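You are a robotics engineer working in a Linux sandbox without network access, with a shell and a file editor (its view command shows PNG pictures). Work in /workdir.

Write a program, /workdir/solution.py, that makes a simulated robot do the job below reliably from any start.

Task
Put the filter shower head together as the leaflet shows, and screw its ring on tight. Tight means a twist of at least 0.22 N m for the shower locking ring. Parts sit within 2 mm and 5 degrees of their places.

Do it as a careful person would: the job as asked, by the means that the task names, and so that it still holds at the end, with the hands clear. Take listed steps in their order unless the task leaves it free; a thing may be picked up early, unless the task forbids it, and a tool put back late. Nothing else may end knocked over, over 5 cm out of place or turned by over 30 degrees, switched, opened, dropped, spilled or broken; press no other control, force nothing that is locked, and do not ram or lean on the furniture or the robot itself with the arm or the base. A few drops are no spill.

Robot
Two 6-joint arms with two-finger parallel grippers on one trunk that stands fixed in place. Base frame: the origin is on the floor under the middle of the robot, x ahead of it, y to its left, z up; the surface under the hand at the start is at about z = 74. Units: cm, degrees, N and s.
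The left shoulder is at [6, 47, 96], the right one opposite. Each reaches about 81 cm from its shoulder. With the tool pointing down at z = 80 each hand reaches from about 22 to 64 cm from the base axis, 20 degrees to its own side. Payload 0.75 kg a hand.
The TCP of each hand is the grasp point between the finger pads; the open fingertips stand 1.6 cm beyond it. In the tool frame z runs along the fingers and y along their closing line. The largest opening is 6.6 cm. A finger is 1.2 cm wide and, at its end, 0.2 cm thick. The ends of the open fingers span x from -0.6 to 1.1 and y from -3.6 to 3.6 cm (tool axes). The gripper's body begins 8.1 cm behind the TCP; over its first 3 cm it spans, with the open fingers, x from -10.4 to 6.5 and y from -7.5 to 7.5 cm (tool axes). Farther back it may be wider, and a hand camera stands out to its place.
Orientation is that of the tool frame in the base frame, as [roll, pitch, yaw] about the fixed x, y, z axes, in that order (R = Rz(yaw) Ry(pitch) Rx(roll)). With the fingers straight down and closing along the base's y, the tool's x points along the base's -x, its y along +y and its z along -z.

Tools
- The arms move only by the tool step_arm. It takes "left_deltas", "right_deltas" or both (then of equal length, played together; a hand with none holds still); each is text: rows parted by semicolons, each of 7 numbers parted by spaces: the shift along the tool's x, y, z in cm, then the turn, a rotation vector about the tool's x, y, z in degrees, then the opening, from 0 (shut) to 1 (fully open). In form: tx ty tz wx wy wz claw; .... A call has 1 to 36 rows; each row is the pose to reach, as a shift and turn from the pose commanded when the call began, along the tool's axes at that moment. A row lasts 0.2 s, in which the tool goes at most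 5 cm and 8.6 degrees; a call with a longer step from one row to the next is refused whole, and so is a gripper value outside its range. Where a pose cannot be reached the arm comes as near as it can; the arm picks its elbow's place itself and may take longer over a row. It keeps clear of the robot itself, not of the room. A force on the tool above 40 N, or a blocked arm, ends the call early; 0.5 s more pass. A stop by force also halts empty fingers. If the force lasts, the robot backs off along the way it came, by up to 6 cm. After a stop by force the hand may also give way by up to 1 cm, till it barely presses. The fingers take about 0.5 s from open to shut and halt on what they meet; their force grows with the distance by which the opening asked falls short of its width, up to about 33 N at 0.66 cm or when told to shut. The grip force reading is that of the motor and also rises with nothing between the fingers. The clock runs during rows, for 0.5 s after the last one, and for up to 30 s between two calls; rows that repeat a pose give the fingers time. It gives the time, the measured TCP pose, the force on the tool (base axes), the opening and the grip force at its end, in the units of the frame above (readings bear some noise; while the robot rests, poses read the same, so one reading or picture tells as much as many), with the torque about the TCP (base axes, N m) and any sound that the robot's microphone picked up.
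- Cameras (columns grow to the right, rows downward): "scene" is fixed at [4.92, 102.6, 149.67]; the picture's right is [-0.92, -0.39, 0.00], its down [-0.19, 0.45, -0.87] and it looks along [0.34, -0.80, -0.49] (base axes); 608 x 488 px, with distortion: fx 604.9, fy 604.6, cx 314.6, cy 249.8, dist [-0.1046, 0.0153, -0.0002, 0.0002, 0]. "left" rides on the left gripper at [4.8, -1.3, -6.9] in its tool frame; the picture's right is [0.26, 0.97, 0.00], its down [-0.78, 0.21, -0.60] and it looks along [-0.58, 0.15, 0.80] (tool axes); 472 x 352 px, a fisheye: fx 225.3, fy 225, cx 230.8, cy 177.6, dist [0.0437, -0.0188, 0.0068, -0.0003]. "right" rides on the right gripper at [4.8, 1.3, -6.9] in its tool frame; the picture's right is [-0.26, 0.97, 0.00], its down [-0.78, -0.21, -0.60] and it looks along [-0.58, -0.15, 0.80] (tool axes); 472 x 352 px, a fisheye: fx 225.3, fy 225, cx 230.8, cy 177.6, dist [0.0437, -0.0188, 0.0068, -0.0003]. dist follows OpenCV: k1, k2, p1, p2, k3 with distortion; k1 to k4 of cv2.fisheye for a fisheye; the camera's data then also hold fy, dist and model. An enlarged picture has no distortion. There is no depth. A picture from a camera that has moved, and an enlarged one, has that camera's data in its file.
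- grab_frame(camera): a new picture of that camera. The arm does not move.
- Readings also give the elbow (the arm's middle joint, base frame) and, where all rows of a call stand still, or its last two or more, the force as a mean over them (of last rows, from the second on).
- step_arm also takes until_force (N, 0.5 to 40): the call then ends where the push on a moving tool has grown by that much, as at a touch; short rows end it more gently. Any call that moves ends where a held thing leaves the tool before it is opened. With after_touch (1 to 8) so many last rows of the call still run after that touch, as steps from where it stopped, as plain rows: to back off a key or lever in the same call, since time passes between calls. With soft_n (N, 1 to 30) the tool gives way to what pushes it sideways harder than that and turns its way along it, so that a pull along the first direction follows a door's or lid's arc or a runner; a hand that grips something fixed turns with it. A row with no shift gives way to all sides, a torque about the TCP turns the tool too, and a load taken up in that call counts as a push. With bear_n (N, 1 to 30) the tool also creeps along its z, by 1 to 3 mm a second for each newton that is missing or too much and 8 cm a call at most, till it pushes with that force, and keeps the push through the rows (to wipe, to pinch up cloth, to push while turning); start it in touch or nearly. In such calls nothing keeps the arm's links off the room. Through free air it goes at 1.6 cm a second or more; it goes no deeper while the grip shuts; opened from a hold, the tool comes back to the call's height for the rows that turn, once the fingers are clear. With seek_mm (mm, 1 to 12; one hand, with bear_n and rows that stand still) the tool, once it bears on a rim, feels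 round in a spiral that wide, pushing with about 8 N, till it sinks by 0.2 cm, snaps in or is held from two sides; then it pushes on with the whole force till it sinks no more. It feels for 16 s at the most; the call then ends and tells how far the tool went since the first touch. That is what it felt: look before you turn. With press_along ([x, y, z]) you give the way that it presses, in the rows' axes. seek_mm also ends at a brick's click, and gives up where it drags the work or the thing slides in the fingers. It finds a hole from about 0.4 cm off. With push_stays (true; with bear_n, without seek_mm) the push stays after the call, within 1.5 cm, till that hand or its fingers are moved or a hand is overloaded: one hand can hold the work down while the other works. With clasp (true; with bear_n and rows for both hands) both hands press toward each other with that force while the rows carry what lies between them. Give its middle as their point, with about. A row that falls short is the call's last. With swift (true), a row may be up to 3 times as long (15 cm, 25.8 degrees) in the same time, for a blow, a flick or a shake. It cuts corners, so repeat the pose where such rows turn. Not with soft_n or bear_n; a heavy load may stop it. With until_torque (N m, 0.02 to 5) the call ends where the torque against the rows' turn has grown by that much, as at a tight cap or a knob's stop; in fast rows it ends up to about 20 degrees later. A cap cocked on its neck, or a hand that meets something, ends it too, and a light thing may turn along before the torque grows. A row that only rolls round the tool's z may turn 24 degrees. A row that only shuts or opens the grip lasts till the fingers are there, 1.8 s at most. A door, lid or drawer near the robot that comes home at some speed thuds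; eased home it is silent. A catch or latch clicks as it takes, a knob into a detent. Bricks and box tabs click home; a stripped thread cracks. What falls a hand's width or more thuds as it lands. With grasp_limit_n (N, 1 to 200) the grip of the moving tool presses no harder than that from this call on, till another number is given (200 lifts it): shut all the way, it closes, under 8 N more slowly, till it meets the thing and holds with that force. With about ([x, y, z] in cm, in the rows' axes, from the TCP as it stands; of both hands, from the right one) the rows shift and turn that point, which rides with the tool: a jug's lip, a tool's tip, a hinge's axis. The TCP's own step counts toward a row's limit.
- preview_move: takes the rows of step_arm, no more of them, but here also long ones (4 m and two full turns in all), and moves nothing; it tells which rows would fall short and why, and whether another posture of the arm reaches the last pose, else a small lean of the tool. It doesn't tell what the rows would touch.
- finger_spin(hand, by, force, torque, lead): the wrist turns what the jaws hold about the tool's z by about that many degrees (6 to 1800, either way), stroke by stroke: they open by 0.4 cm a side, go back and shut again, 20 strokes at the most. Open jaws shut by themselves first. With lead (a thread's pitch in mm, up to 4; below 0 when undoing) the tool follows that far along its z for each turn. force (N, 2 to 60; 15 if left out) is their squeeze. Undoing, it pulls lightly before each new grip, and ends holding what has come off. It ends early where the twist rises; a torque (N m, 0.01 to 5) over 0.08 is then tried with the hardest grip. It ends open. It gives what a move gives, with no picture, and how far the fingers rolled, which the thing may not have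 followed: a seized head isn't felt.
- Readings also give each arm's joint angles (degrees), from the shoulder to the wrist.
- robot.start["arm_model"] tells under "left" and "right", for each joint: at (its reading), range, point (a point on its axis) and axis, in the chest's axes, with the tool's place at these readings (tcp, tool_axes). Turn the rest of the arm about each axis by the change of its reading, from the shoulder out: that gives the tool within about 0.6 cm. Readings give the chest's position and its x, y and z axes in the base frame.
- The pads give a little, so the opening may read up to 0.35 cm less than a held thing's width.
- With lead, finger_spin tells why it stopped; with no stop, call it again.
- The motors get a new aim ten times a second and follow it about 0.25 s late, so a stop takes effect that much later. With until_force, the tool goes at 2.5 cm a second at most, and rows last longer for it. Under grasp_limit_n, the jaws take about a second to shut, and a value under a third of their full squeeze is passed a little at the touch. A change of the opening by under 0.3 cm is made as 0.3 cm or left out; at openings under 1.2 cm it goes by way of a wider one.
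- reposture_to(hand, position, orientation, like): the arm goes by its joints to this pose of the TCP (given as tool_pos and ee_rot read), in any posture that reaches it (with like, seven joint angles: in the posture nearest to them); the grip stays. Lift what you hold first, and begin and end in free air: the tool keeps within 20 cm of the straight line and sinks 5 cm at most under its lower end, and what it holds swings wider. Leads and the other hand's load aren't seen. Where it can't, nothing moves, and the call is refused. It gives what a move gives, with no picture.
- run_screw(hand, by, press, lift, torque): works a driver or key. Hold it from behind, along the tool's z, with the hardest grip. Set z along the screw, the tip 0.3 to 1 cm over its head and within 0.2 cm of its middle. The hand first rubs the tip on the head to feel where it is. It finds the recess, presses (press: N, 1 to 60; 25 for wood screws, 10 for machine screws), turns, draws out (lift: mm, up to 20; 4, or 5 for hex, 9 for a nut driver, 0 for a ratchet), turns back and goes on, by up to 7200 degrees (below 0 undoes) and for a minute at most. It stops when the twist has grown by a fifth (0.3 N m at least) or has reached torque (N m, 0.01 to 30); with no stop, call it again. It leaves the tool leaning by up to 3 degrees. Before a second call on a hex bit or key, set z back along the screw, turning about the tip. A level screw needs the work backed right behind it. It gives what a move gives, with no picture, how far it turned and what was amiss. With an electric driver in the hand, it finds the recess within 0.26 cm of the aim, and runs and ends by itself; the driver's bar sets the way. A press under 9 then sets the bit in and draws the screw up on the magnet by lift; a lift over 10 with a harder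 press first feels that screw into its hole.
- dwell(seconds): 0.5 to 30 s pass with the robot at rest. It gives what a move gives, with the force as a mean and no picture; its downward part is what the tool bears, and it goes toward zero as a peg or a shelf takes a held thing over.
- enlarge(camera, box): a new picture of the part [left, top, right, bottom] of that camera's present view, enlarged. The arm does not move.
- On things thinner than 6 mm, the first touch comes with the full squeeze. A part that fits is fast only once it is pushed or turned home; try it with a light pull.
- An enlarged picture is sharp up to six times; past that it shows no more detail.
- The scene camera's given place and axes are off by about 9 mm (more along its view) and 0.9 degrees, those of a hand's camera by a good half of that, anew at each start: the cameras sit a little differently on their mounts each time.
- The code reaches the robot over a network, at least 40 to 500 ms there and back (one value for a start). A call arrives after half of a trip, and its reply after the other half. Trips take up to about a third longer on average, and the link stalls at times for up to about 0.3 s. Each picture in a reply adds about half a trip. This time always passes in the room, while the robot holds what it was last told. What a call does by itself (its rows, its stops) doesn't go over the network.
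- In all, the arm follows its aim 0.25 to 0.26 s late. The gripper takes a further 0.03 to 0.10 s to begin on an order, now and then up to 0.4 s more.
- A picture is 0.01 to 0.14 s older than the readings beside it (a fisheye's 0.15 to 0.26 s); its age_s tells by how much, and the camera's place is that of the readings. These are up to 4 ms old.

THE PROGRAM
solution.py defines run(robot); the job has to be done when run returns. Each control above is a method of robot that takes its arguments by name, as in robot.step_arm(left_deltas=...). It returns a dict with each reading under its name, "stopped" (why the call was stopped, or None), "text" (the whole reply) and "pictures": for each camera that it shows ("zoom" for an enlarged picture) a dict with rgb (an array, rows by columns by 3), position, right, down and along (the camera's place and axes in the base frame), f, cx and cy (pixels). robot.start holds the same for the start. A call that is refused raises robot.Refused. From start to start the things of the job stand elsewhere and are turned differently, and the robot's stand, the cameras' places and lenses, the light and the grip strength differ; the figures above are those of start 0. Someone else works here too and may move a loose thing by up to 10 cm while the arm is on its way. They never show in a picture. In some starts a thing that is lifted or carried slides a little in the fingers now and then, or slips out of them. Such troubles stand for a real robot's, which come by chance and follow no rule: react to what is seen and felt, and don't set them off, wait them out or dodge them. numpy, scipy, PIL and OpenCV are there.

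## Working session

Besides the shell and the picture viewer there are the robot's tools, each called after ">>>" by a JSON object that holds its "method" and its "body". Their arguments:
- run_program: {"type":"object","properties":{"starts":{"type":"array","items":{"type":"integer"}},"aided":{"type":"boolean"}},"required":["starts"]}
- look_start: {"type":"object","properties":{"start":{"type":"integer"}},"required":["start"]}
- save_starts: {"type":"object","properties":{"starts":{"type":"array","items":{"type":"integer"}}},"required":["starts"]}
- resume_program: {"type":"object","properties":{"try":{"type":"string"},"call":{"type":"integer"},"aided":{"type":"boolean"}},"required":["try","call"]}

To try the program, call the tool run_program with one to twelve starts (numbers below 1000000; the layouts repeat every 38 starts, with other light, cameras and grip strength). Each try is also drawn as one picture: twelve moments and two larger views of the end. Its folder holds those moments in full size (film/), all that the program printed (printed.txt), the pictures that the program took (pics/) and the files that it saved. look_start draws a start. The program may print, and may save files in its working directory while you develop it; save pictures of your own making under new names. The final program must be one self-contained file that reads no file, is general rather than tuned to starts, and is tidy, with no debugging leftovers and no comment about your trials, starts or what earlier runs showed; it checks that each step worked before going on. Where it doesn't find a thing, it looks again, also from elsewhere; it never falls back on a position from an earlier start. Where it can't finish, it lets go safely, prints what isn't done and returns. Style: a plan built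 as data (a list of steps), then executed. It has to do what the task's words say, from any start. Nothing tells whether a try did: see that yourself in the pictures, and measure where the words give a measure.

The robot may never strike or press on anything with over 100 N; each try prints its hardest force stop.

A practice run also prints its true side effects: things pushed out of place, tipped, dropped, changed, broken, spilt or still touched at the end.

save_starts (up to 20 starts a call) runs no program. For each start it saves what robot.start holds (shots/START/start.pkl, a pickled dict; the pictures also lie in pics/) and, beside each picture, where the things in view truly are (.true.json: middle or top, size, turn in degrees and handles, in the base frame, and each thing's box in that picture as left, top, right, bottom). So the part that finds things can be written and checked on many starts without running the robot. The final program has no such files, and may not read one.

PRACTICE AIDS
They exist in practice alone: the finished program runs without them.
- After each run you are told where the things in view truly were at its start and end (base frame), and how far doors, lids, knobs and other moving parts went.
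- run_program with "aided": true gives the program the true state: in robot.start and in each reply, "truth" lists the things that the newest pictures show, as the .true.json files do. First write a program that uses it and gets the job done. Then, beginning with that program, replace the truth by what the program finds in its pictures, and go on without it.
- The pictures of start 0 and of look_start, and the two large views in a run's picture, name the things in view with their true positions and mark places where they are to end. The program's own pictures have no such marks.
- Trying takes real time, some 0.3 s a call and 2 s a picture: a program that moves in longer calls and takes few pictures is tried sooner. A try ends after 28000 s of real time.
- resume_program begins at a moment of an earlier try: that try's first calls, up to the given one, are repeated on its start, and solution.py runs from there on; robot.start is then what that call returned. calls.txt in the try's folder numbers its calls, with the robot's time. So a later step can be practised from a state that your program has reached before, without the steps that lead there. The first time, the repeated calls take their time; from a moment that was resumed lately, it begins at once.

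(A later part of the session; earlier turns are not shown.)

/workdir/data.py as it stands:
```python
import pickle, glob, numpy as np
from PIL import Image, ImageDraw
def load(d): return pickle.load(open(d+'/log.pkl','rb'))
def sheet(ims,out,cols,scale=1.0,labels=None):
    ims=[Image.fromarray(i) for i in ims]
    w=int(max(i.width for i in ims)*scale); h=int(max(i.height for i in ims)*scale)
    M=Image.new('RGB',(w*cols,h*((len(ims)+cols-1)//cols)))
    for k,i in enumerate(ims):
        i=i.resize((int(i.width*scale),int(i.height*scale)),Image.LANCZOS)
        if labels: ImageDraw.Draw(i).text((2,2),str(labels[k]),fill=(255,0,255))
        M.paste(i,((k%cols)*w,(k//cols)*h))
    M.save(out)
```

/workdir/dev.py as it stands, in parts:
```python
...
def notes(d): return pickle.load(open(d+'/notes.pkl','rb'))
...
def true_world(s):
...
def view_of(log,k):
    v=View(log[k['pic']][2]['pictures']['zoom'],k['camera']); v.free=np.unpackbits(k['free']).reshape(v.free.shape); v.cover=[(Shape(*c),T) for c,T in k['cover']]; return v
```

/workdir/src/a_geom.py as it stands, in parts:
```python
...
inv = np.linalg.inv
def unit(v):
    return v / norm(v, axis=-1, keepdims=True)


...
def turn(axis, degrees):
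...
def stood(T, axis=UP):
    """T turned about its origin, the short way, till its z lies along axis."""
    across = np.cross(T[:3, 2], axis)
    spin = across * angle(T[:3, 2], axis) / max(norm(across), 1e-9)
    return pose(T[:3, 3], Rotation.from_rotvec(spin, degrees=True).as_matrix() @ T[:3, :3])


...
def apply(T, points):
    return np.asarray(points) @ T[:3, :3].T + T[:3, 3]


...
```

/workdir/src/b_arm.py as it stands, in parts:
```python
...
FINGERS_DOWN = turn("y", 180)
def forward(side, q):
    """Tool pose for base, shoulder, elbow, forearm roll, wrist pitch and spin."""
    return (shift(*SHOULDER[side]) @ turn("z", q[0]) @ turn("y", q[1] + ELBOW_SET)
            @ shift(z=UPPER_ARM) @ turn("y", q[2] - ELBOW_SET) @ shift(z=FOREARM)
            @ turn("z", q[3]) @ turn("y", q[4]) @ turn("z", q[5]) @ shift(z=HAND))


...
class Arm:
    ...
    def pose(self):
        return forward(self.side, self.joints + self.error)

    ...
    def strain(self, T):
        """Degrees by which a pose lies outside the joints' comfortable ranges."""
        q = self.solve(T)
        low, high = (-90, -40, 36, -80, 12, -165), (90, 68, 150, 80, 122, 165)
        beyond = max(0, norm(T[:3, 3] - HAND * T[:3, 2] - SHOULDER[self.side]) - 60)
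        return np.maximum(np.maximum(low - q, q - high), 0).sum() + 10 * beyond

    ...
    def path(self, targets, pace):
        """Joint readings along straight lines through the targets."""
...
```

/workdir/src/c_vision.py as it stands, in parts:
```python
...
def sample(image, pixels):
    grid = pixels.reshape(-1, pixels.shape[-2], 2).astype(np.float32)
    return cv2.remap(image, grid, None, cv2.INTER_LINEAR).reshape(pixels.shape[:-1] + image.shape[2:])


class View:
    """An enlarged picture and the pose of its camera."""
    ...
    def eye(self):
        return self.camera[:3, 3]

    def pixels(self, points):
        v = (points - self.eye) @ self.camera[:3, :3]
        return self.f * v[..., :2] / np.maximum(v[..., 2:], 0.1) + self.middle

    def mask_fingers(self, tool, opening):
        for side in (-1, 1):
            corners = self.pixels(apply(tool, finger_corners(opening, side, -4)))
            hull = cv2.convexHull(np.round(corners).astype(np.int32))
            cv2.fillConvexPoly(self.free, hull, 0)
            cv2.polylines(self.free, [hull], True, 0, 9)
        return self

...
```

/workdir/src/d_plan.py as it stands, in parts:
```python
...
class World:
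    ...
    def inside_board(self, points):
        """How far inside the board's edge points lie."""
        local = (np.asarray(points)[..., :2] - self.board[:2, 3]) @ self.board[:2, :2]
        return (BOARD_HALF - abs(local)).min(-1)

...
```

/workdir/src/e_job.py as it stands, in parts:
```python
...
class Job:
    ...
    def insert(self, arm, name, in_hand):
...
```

View /workdir/pics/m.png

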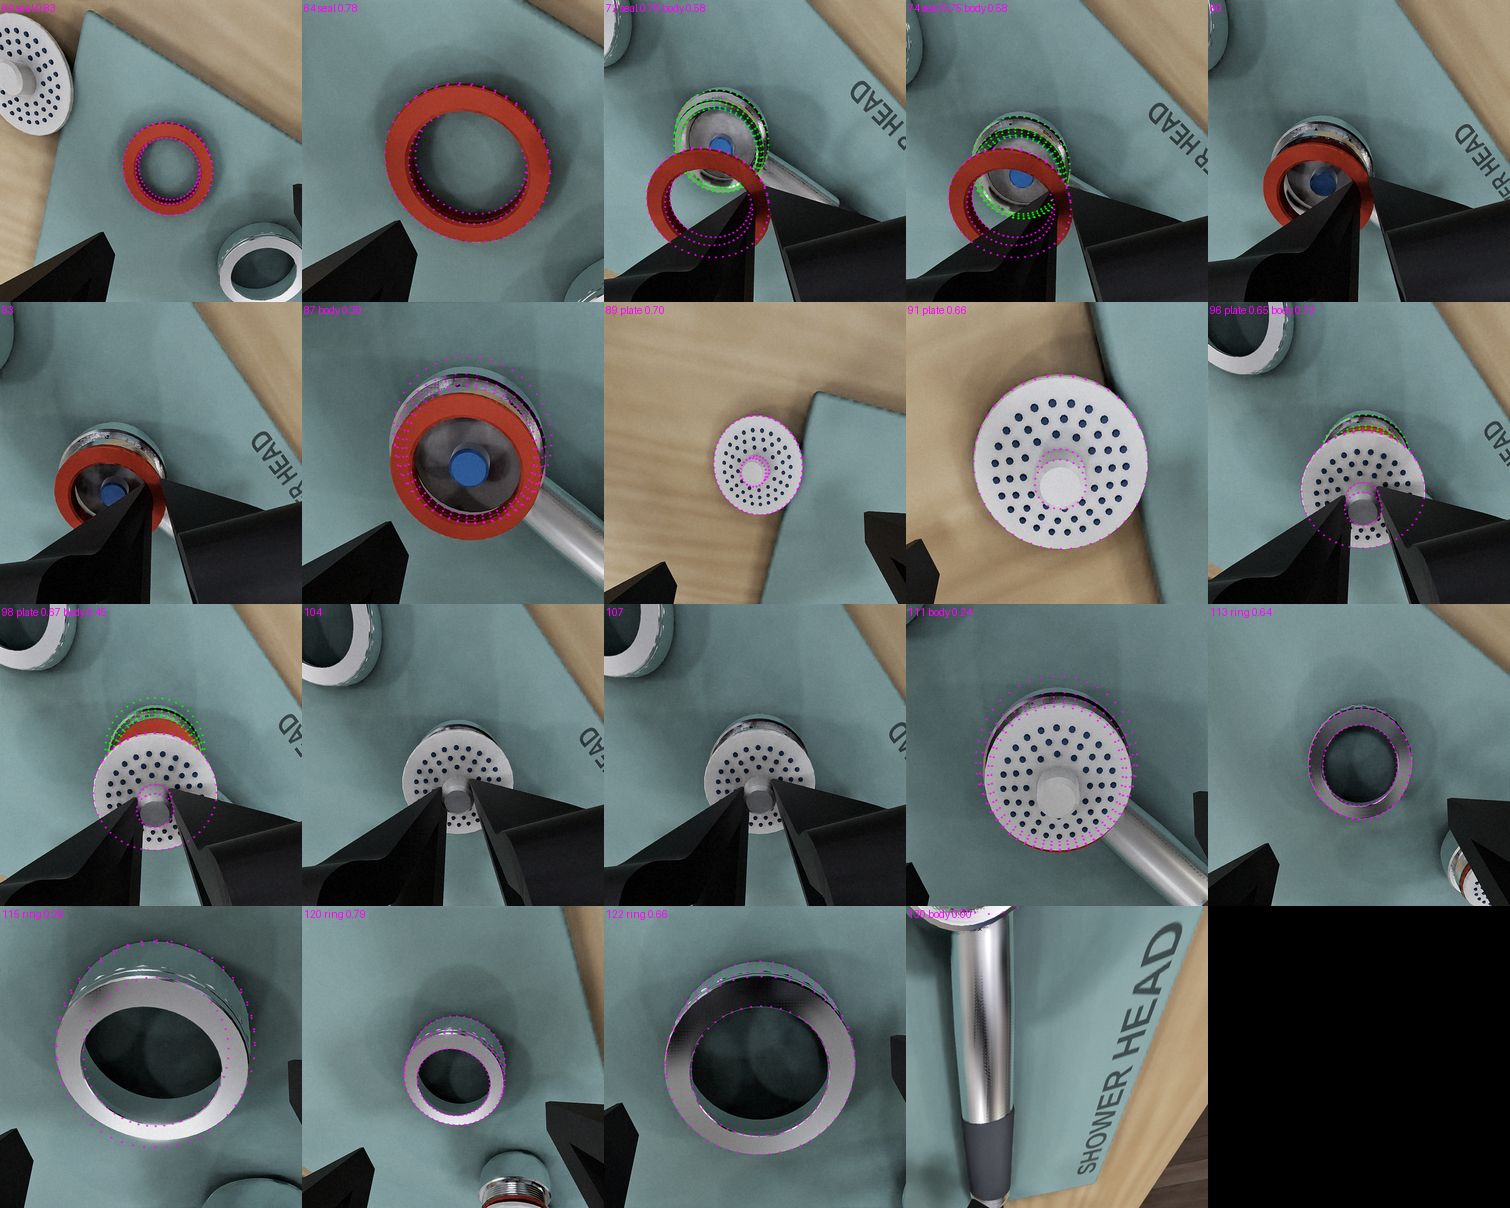

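```bash
cd /workdir && for s in 2 116; do grep -E "TRUTH" runs/012_start$s/trace.txt | tail -1 | cut -c1-420;  grep -E "fit (body|plate)|held" runs/012_start$s/trace.txt | tail -22 | head -20| cut -c1-110; done; python3 - <<'E'
import json,glob
for s in (1,3):
  T={}
  for f in glob.glob(f'/workdir/shots/{s}/pics/*.true.json'):
    for t in json.load(open(f))['things']: T[t['name'].split()[-1]]=t
  for k in ('body','strainer','filter','seal','plate','ring'): print(k,T[k]['size'],T[k]['foot_top_z'],T[k]['tilt'])
E
```

```text
109  152.1 TRUTH [('body', [35.5, 5.4, 77.5], 0, [75.2, 79.8]), ('strainer', [35.2, -2.2, 76.7], 0, [75.8, 77.7]), ('filter', [35.2, -2.2, 77.9], 0, [76.3, 79.5]), ('seal', [35.3, -2.2, 79.7], 0, [79.3, 80.1]), ('plate', [35.3, -2.3, 80.6], 0, [79.7, 81.5]), ('ring', [34.8, -12.3, 76.2], 0, [75.2, 77.1])]
 16   23.9    fit body 0.56 [34.83 -2.08 80.13] [0.2 0.2] moved [-0.04  0.03 -0.02]
 29   40.9    fit body 0.42 [34.71 -2.46 80.16] [ 0.1 -0.4] moved [-0.13 -0.38  0.04]
 46   65.6    held filter [0.36 0.04 2.02] [-12.9   1.4]
 46   65.6    fit body 0.51 [35.74 -1.89 80.22] [ 0.1 -0.1] moved [0.91 0.19 0.1 ]
 48   67.7    held filter [0.36 0.04 2.01] [-12.7   1.5]
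 48   67.7    fit body 0.53 [35.77 -1.88 80.18] [ 0.  -0.2] moved [ 0.03  0.02 -0.04]
 61   85.2    fit body 0.48 [35.73 -1.94 80.09] [ 0.2 -0.3] moved [-0.04 -0.07 -0.09]
 71  102.7    held seal [ 0.46 -2.13  1.54] [-0.1  4.5]
 71  102.7    fit body 0.57 [34.63 -2.35 79.99] [0.2 0.4] moved [-1.14 -0.47 -0.19]
 73  104.6    held seal [ 0.47 -2.12  1.53] [0.1 4.3]
 73  104.6    fit body 0.58 [34.65 -2.3  79.99] [0.3 0.3] moved [0.02 0.05 0.  ]
 84  117.8    fit body 0.27 [34.45 -2.31 79.33] [-0. -0.] moved [-0.2  -0.01 -0.67]
 86  121.5    fit plate 0.77 [ 30.93 -29.18  74.87] [  0.9 -12.2] moved [-0.77 -0.18 -0.25]
 88  125.0    fit plate 0.73 [ 30.99 -29.15  74.93] [  0.8 -12.4] moved [0.06 0.02 0.06]
 94  134.9    fit plate 0.67 [34.77 -2.67 85.08] [-0.3  0.7] moved [-0.05 -0.    0.05]
 94  134.9    held plate [0.21 0.   1.83] [ 0.7 -0.5]
 94  134.9    fit body 0.32 [34.35 -2.47 79.58] [-0.1 -0. ] moved [-0.3  -0.18 -0.41]
 96  136.8    fit plate 0.66 [34.31 -2.41 83.42] [-0.2 -0.2] moved [ 0. -0. -0.]
 96  136.8    held plate [ 0.21 -0.    1.83] [ 0.8 -0.5]
 96  136.8    fit body 0.55 [34.56 -2.35 80.42] [ 0. -0.] moved [0.21 0.13 0.84]
113  183.8 TRUTH [('body', [35.0, 5.6, 77.5], 0, [75.2, 79.8]), ('strainer', [35.4, -1.9, 76.7], 0, [75.8, 77.7]), ('filter', [35.5, -1.9, 77.9], 0, [76.3, 79.5]), ('seal', [35.4, -1.9, 79.7], 0, [79.3, 80.1]), ('plate', [35.2, -2.0, 80.8], 6, [79.6, 82.1]), ('ring', [34.8, -12.3, 76.2], 0, [75.2, 77.1])]
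 24   41.4    fit body 0.62 [35.71 -1.18 80.16] [ 0.3 -0.1] moved [-0.01  0.09  0.02]
 37   60.6    fit body 0.51 [35.76 -1.22 80.03] [ 0.2 -0.4] moved [ 0.05 -0.04 -0.13]
 46   75.9    held filter [ 0.52 -0.01  1.77] [-10.5  -0.4]
 46   75.9    fit body 0.6 [35.8  -1.2  80.26] [ 0.1 -0.1] moved [ 0.09 -0.01  0.09]
 48   78.1    held filter [ 0.52 -0.01  1.77] [-10.6  -0.4]
 48   78.1    fit body 0.56 [35.8  -1.19 80.18] [ 0.1 -0.1] moved [ 0.    0.01 -0.07]
 61   98.7    fit body 0.54 [35.77 -1.3  80.05] [ 0.2 -0.4] moved [-0.03 -0.11 -0.13]
 74  123.2    held seal [ 0.43 -2.17  1.44] [0.1 4.6]
 74  123.2    fit body 0.54 [34.64 -1.92 79.77] [0.2 0.1] moved [-1.17 -0.73 -0.42]
 76  125.5    held seal [ 0.44 -2.17  1.42] [0.1 4.3]
 76  125.5    fit body 0.57 [34.68 -1.9  79.66] [0.1 0.1] moved [ 0.05  0.02 -0.11]
 88  142.2    fit body 0.26 [34.15 -1.98 79.5 ] [ 0. -0.] moved [-0.53 -0.08 -0.16]
 90  146.3    fit plate 0.7 [ 30.95 -28.94  74.73] [  0.5 -12.3] moved [-0.75  0.06 -0.38]
 92  150.4    fit plate 0.67 [ 31.05 -29.02  74.82] [  0.1 -12.2] moved [ 0.1  -0.08  0.09]
 98  161.7    fit plate 0.67 [34.87 -1.98 84.61] [-5.8 -3.8] moved [-0.02 -0.05  0.12]
 98  161.7    held plate [ 0.29 -0.    1.68] [7.5 1.6]
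 98  161.7    fit body 0.33 [34.19 -2.08 80.06] [-0.  0.] moved [-0.49 -0.18  0.4 ]
100  164.0    fit plate 0.69 [34.28 -2.14 83.89] [0.4 0. ] moved [ 0.01 -0.    0.  ]
100  164.0    held plate [ 0.29 -0.01  1.68] [7.3 1.2]
100  164.0    fit body 0.41 [34.34 -2.01 78.79] [ 0. -0.] moved [ 0.15  0.06 -1.27]
body [20.8, 5.6, 4.6] [75.2, 79.8] 0
strainer [4.2, 4.2, 1.9] [75.2, 77.1] 0
filter [4.2, 4.2, 3.2] [75.2, 78.4] 0
seal [4.9, 4.9, 0.8] [73.7, 76.8] 25
plate [5.1, 5.1, 1.8] [75.2, 77.0] 0
ring [5.7, 5.7, 2.0] [75.2, 77.1] 0
body [20.8, 5.6, 4.6] [75.2, 79.8] 0
strainer [4.2, 4.2, 1.9] [75.2, 77.1] 0
filter [4.2, 4.2, 3.2] [75.2, 78.4] 0
seal [4.9, 4.9, 0.8] [75.2, 76.0] 0
plate [5.1, 5.1, 1.8] [75.2, 77.0] 0
ring [5.7, 5.7, 2.0] [75.2, 77.1] 0
```

```bash
cd /workdir && cat > t10.py <<'E'
from dev import *
import sys
ims=[];lab=[]
for s in (0,3,4,8,13,14,17,18):
    d=f'runs/011_start{s}'; st,log=load(d)
    L=[(i,k) for i,kind,k in notes(d) if kind=='look' and log[i][1]['box'][0]==50]
    for i,k in L[1:3]:
        tool=forward(k['side'],k['joints']+k['error']); v=View(log[i][2]['pictures']['zoom'],tool@k['mount']).mask_fingers(tool,k['opening'])
        y,x=np.meshgrid(np.arange(45,-45,-.25),np.arange(74,10,-.25)); g=v.pixels(np.dstack([x,y,0*x+75.2]))
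        o=sample(v.rgb,g)*sample(v.free,g)[...,None]; l=sample(v.lab,g); c=l[...,1:]/(l[...,:1]+16)
        G=np.clip(128-c[...,0]*600,0,255).astype(np.uint8)*sample(v.free,g)
        if s in (0,4,13,17): ims+= [o,np.dstack([G]*3)]; lab+=[f'{s} {k["side"]}','']
        w=true_world(s)[0]; P=np.dstack([x,y]); ins=w.inside_board(P); fr=sample(v.free,g)>0
        loc=(P-w.board[:2,3])@w.board[:2,:2]
        print(s,k['side'],'board',np.median(c[(ins>3)&fr],0),np.median(l[(ins>3)&fr][:,0]).round(),'table',np.median(c[(ins<-3)&(abs(loc[...,0])<12)&fr],0),np.median(l[(ins<-3)&(abs(loc[...,0])<12)&fr][:,0]).round())
sheet(ims,'pics/m.png',4,1,lab)
E
python3 t10.py
```

```text
0 right board [-0.14 -0.  ] 62.0 table [0.02 0.27] 72.0
0 left board [-0.14 -0.01] 65.0 table [0.01 0.27] 67.0
3 right board [-0.12 -0.04] 62.0 table [0.01 0.2 ] 76.0
3 left board [-0.12 -0.05] 57.0 table [0.02 0.22] 64.0
4 right board [-0.1  -0.03] 73.0 table [0.02 0.22] 78.0
4 left board [-0.1  -0.02] 76.0 table [0.03 0.27] 74.0
8 right board [-0.12 -0.01] 67.0 table [0.03 0.25] 70.0
8 left board [-0.1   0.08] 57.0 table [0.07 0.33] 65.0
13 right board [-0.11  0.01] 70.0 table [0.07 0.28] 78.0
13 left board [-0.13 -0.04] 61.0 table [0.04 0.29] 58.0
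14 right board [-0.1  -0.06] 69.0 table [0.   0.14] 77.0
14 left board [-0.1  -0.05] 69.0 table [0.01 0.18] 73.0
17 right board [-0.13 -0.05] 63.0 table [0.02 0.23] 72.0
17 left board [-0.12 -0.07] 53.0 table [0.04 0.26] 57.0
18 right board [-0.14 -0.08] 64.0 table [0.01 0.2 ] 74.0
18 left board [-0.09 -0.01] 58.0 table [0.12 0.33] 61.0
```

View /workdir/pics/m.png

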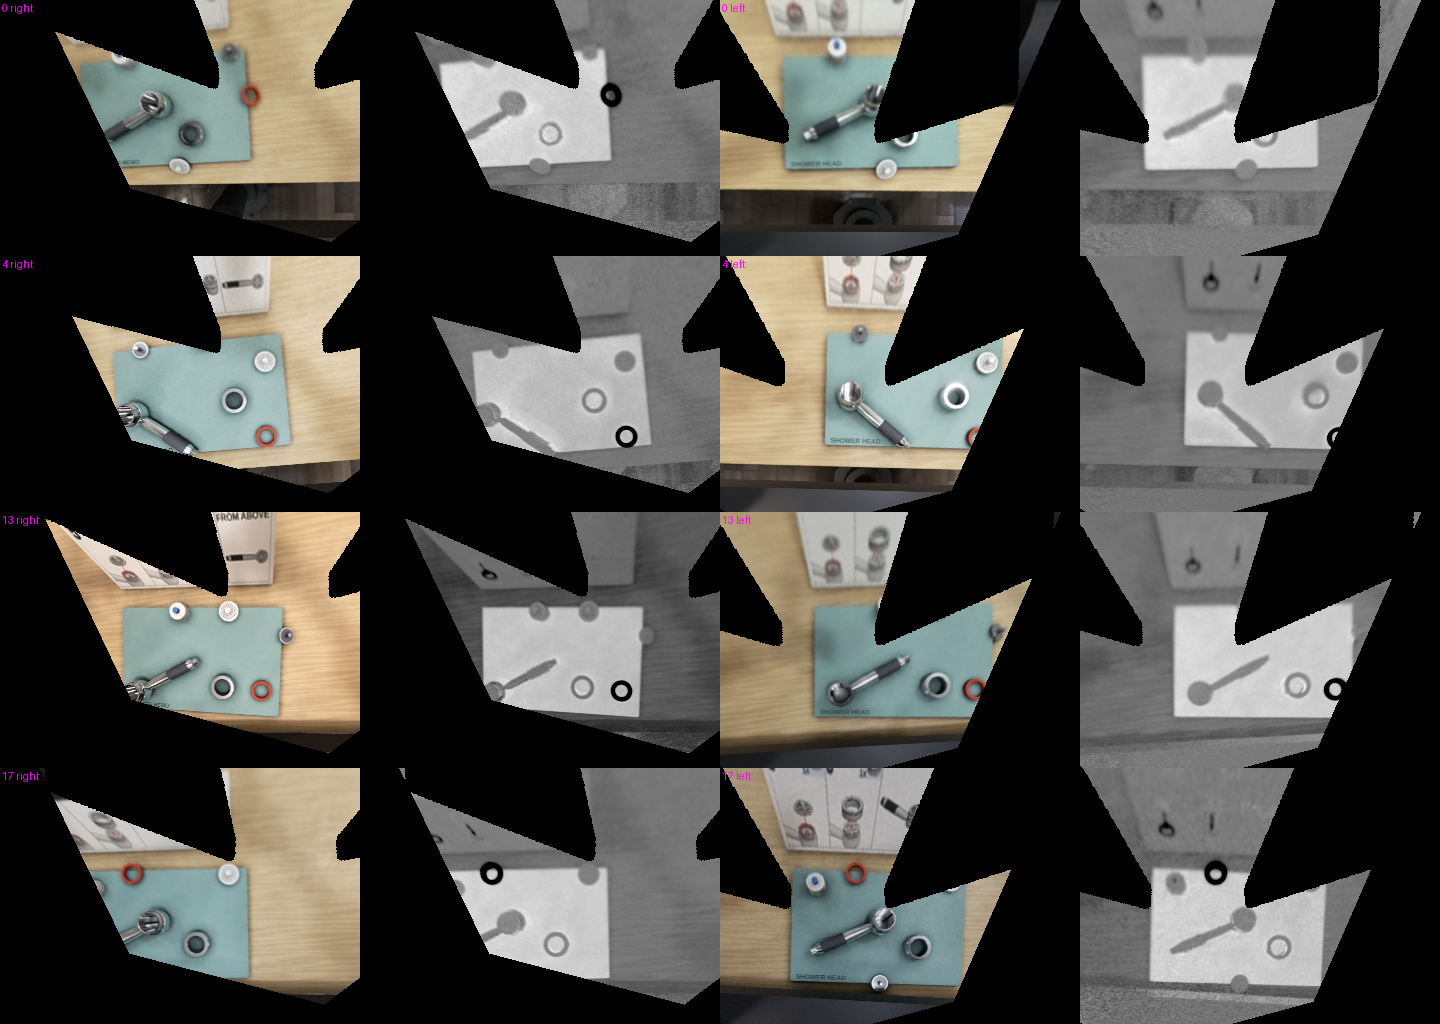

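```bash
cd /workdir && cat > t11.py <<'E'
from dev import *
import itertools
st,log=load('runs/011_start0'); pic=[r for n,k,r in log if n=='enlarge' and k['box'][0]==50][0]['pictures']['zoom']; print(pic['rgb'].shape,pic['f'],pic['cx'],pic['cy'])
w,arms,_=true_world(0); arm=arms[1]
v=View(pic,arm.mount).mask_fingers(np.eye(4),6.6)
x,y=np.meshgrid(np.linspace(-16,16,17),np.linspace(-26,26,27)); G=np.dstack([x,y,0*x]).reshape(-1,3)
def seen(tool,c):
    return (sample(v.free,v.pixels(apply(inv(tool),G+(*c,75.5)))[None])[0]>0).mean()
res=[]
for px,py,pz,spin,ahead in itertools.product((26,30,34),(-14,-18),(106,110,114,118),(-30,-15,0,15),(3,6,9,12)):
    sc=[]
    for c in [(34,5),(36,-3),(41,-5),(40,14),(46,11),(52,0),(45,4)]:
        P=np.array([px,py,pz]); tool=stood(pose(P)@turn('z',spin)@FINGERS_DOWN,unit(np.r_[c[0]+ahead,c[1],75]-P))
        sc.append(seen(tool,c) if arm.strain(tool)==0 else 0)
    res.append((np.mean(sc),min(sc),px,py,pz,spin,ahead))
for r in sorted(res)[::-1][:8]: print(np.round(r,2))
for r in sorted([r for r in res if r[4]<=110])[::-1][:4]: print(np.round(r,2))
# handle profile
st,log=load('runs/012_start40')
ims=[]
for s,j in ((17,2),(13,2),(4,2),(0,2)):
    pass
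import json
for d in sorted(glob.glob('runs/005_*'))[:0]: pass
E
python3 t11.py; python3 - <<'E'
import sys; sys.path.insert(0,'/workdir')
import os; os.chdir('/workdir')
from dev import *
ims=[]
for s in (40,2,116):
    d=f'runs/012_start{s}'; st,log=load(d)
    k=[k for i,kind,k in notes(d) if kind=='fit'][-1]; v=view_of(log,k)
    t=[t for t in log[k['pic']][2]['truth'] if 'body' in t['name']][0]
    B=pose((*k['guess'][:2,3],79.8))@turn('z',t['yaw'])
    x,y=np.meshgrid(np.arange(2,-21,-.02),np.arange(-3,3,.02)); o=sample(v.rgb,v.pixels(apply(B,np.dstack([x,y,0*x-2.3])))).copy()
    o[:,::50]=o[:,::50]//2+np.uint8([120,0,0]); o[::50]=o[::50]//2+np.uint8([120,0,0]); ims.append(o)
sheet(ims,'pics/m.png',1,1)
E
```

```text
(472, 472, 3) 167.0 226.1 320.7
[  1.   1.  34. -14. 118.  15.   9.]
[  1.   1.  34. -14. 118.  15.   6.]
[  1.   1.  34. -14. 118.  15.   3.]
[  1.   1.  34. -14. 118.   0.   6.]
[  1.   1.  34. -14. 118.   0.   3.]
[  1.   1.  34. -14. 114.  15.   6.]
[  1.   1.  34. -14. 114.  15.   3.]
[  1.   1.  34. -14. 114.   0.   6.]
[  1.   1.  34. -18. 110.  15.   3.]
[  1.   1.  30. -14. 110.  15.   3.]
[  1.   1.  30. -18. 110.  15.   3.]
[  1.   1.  26. -14. 110.  15.   3.]
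```

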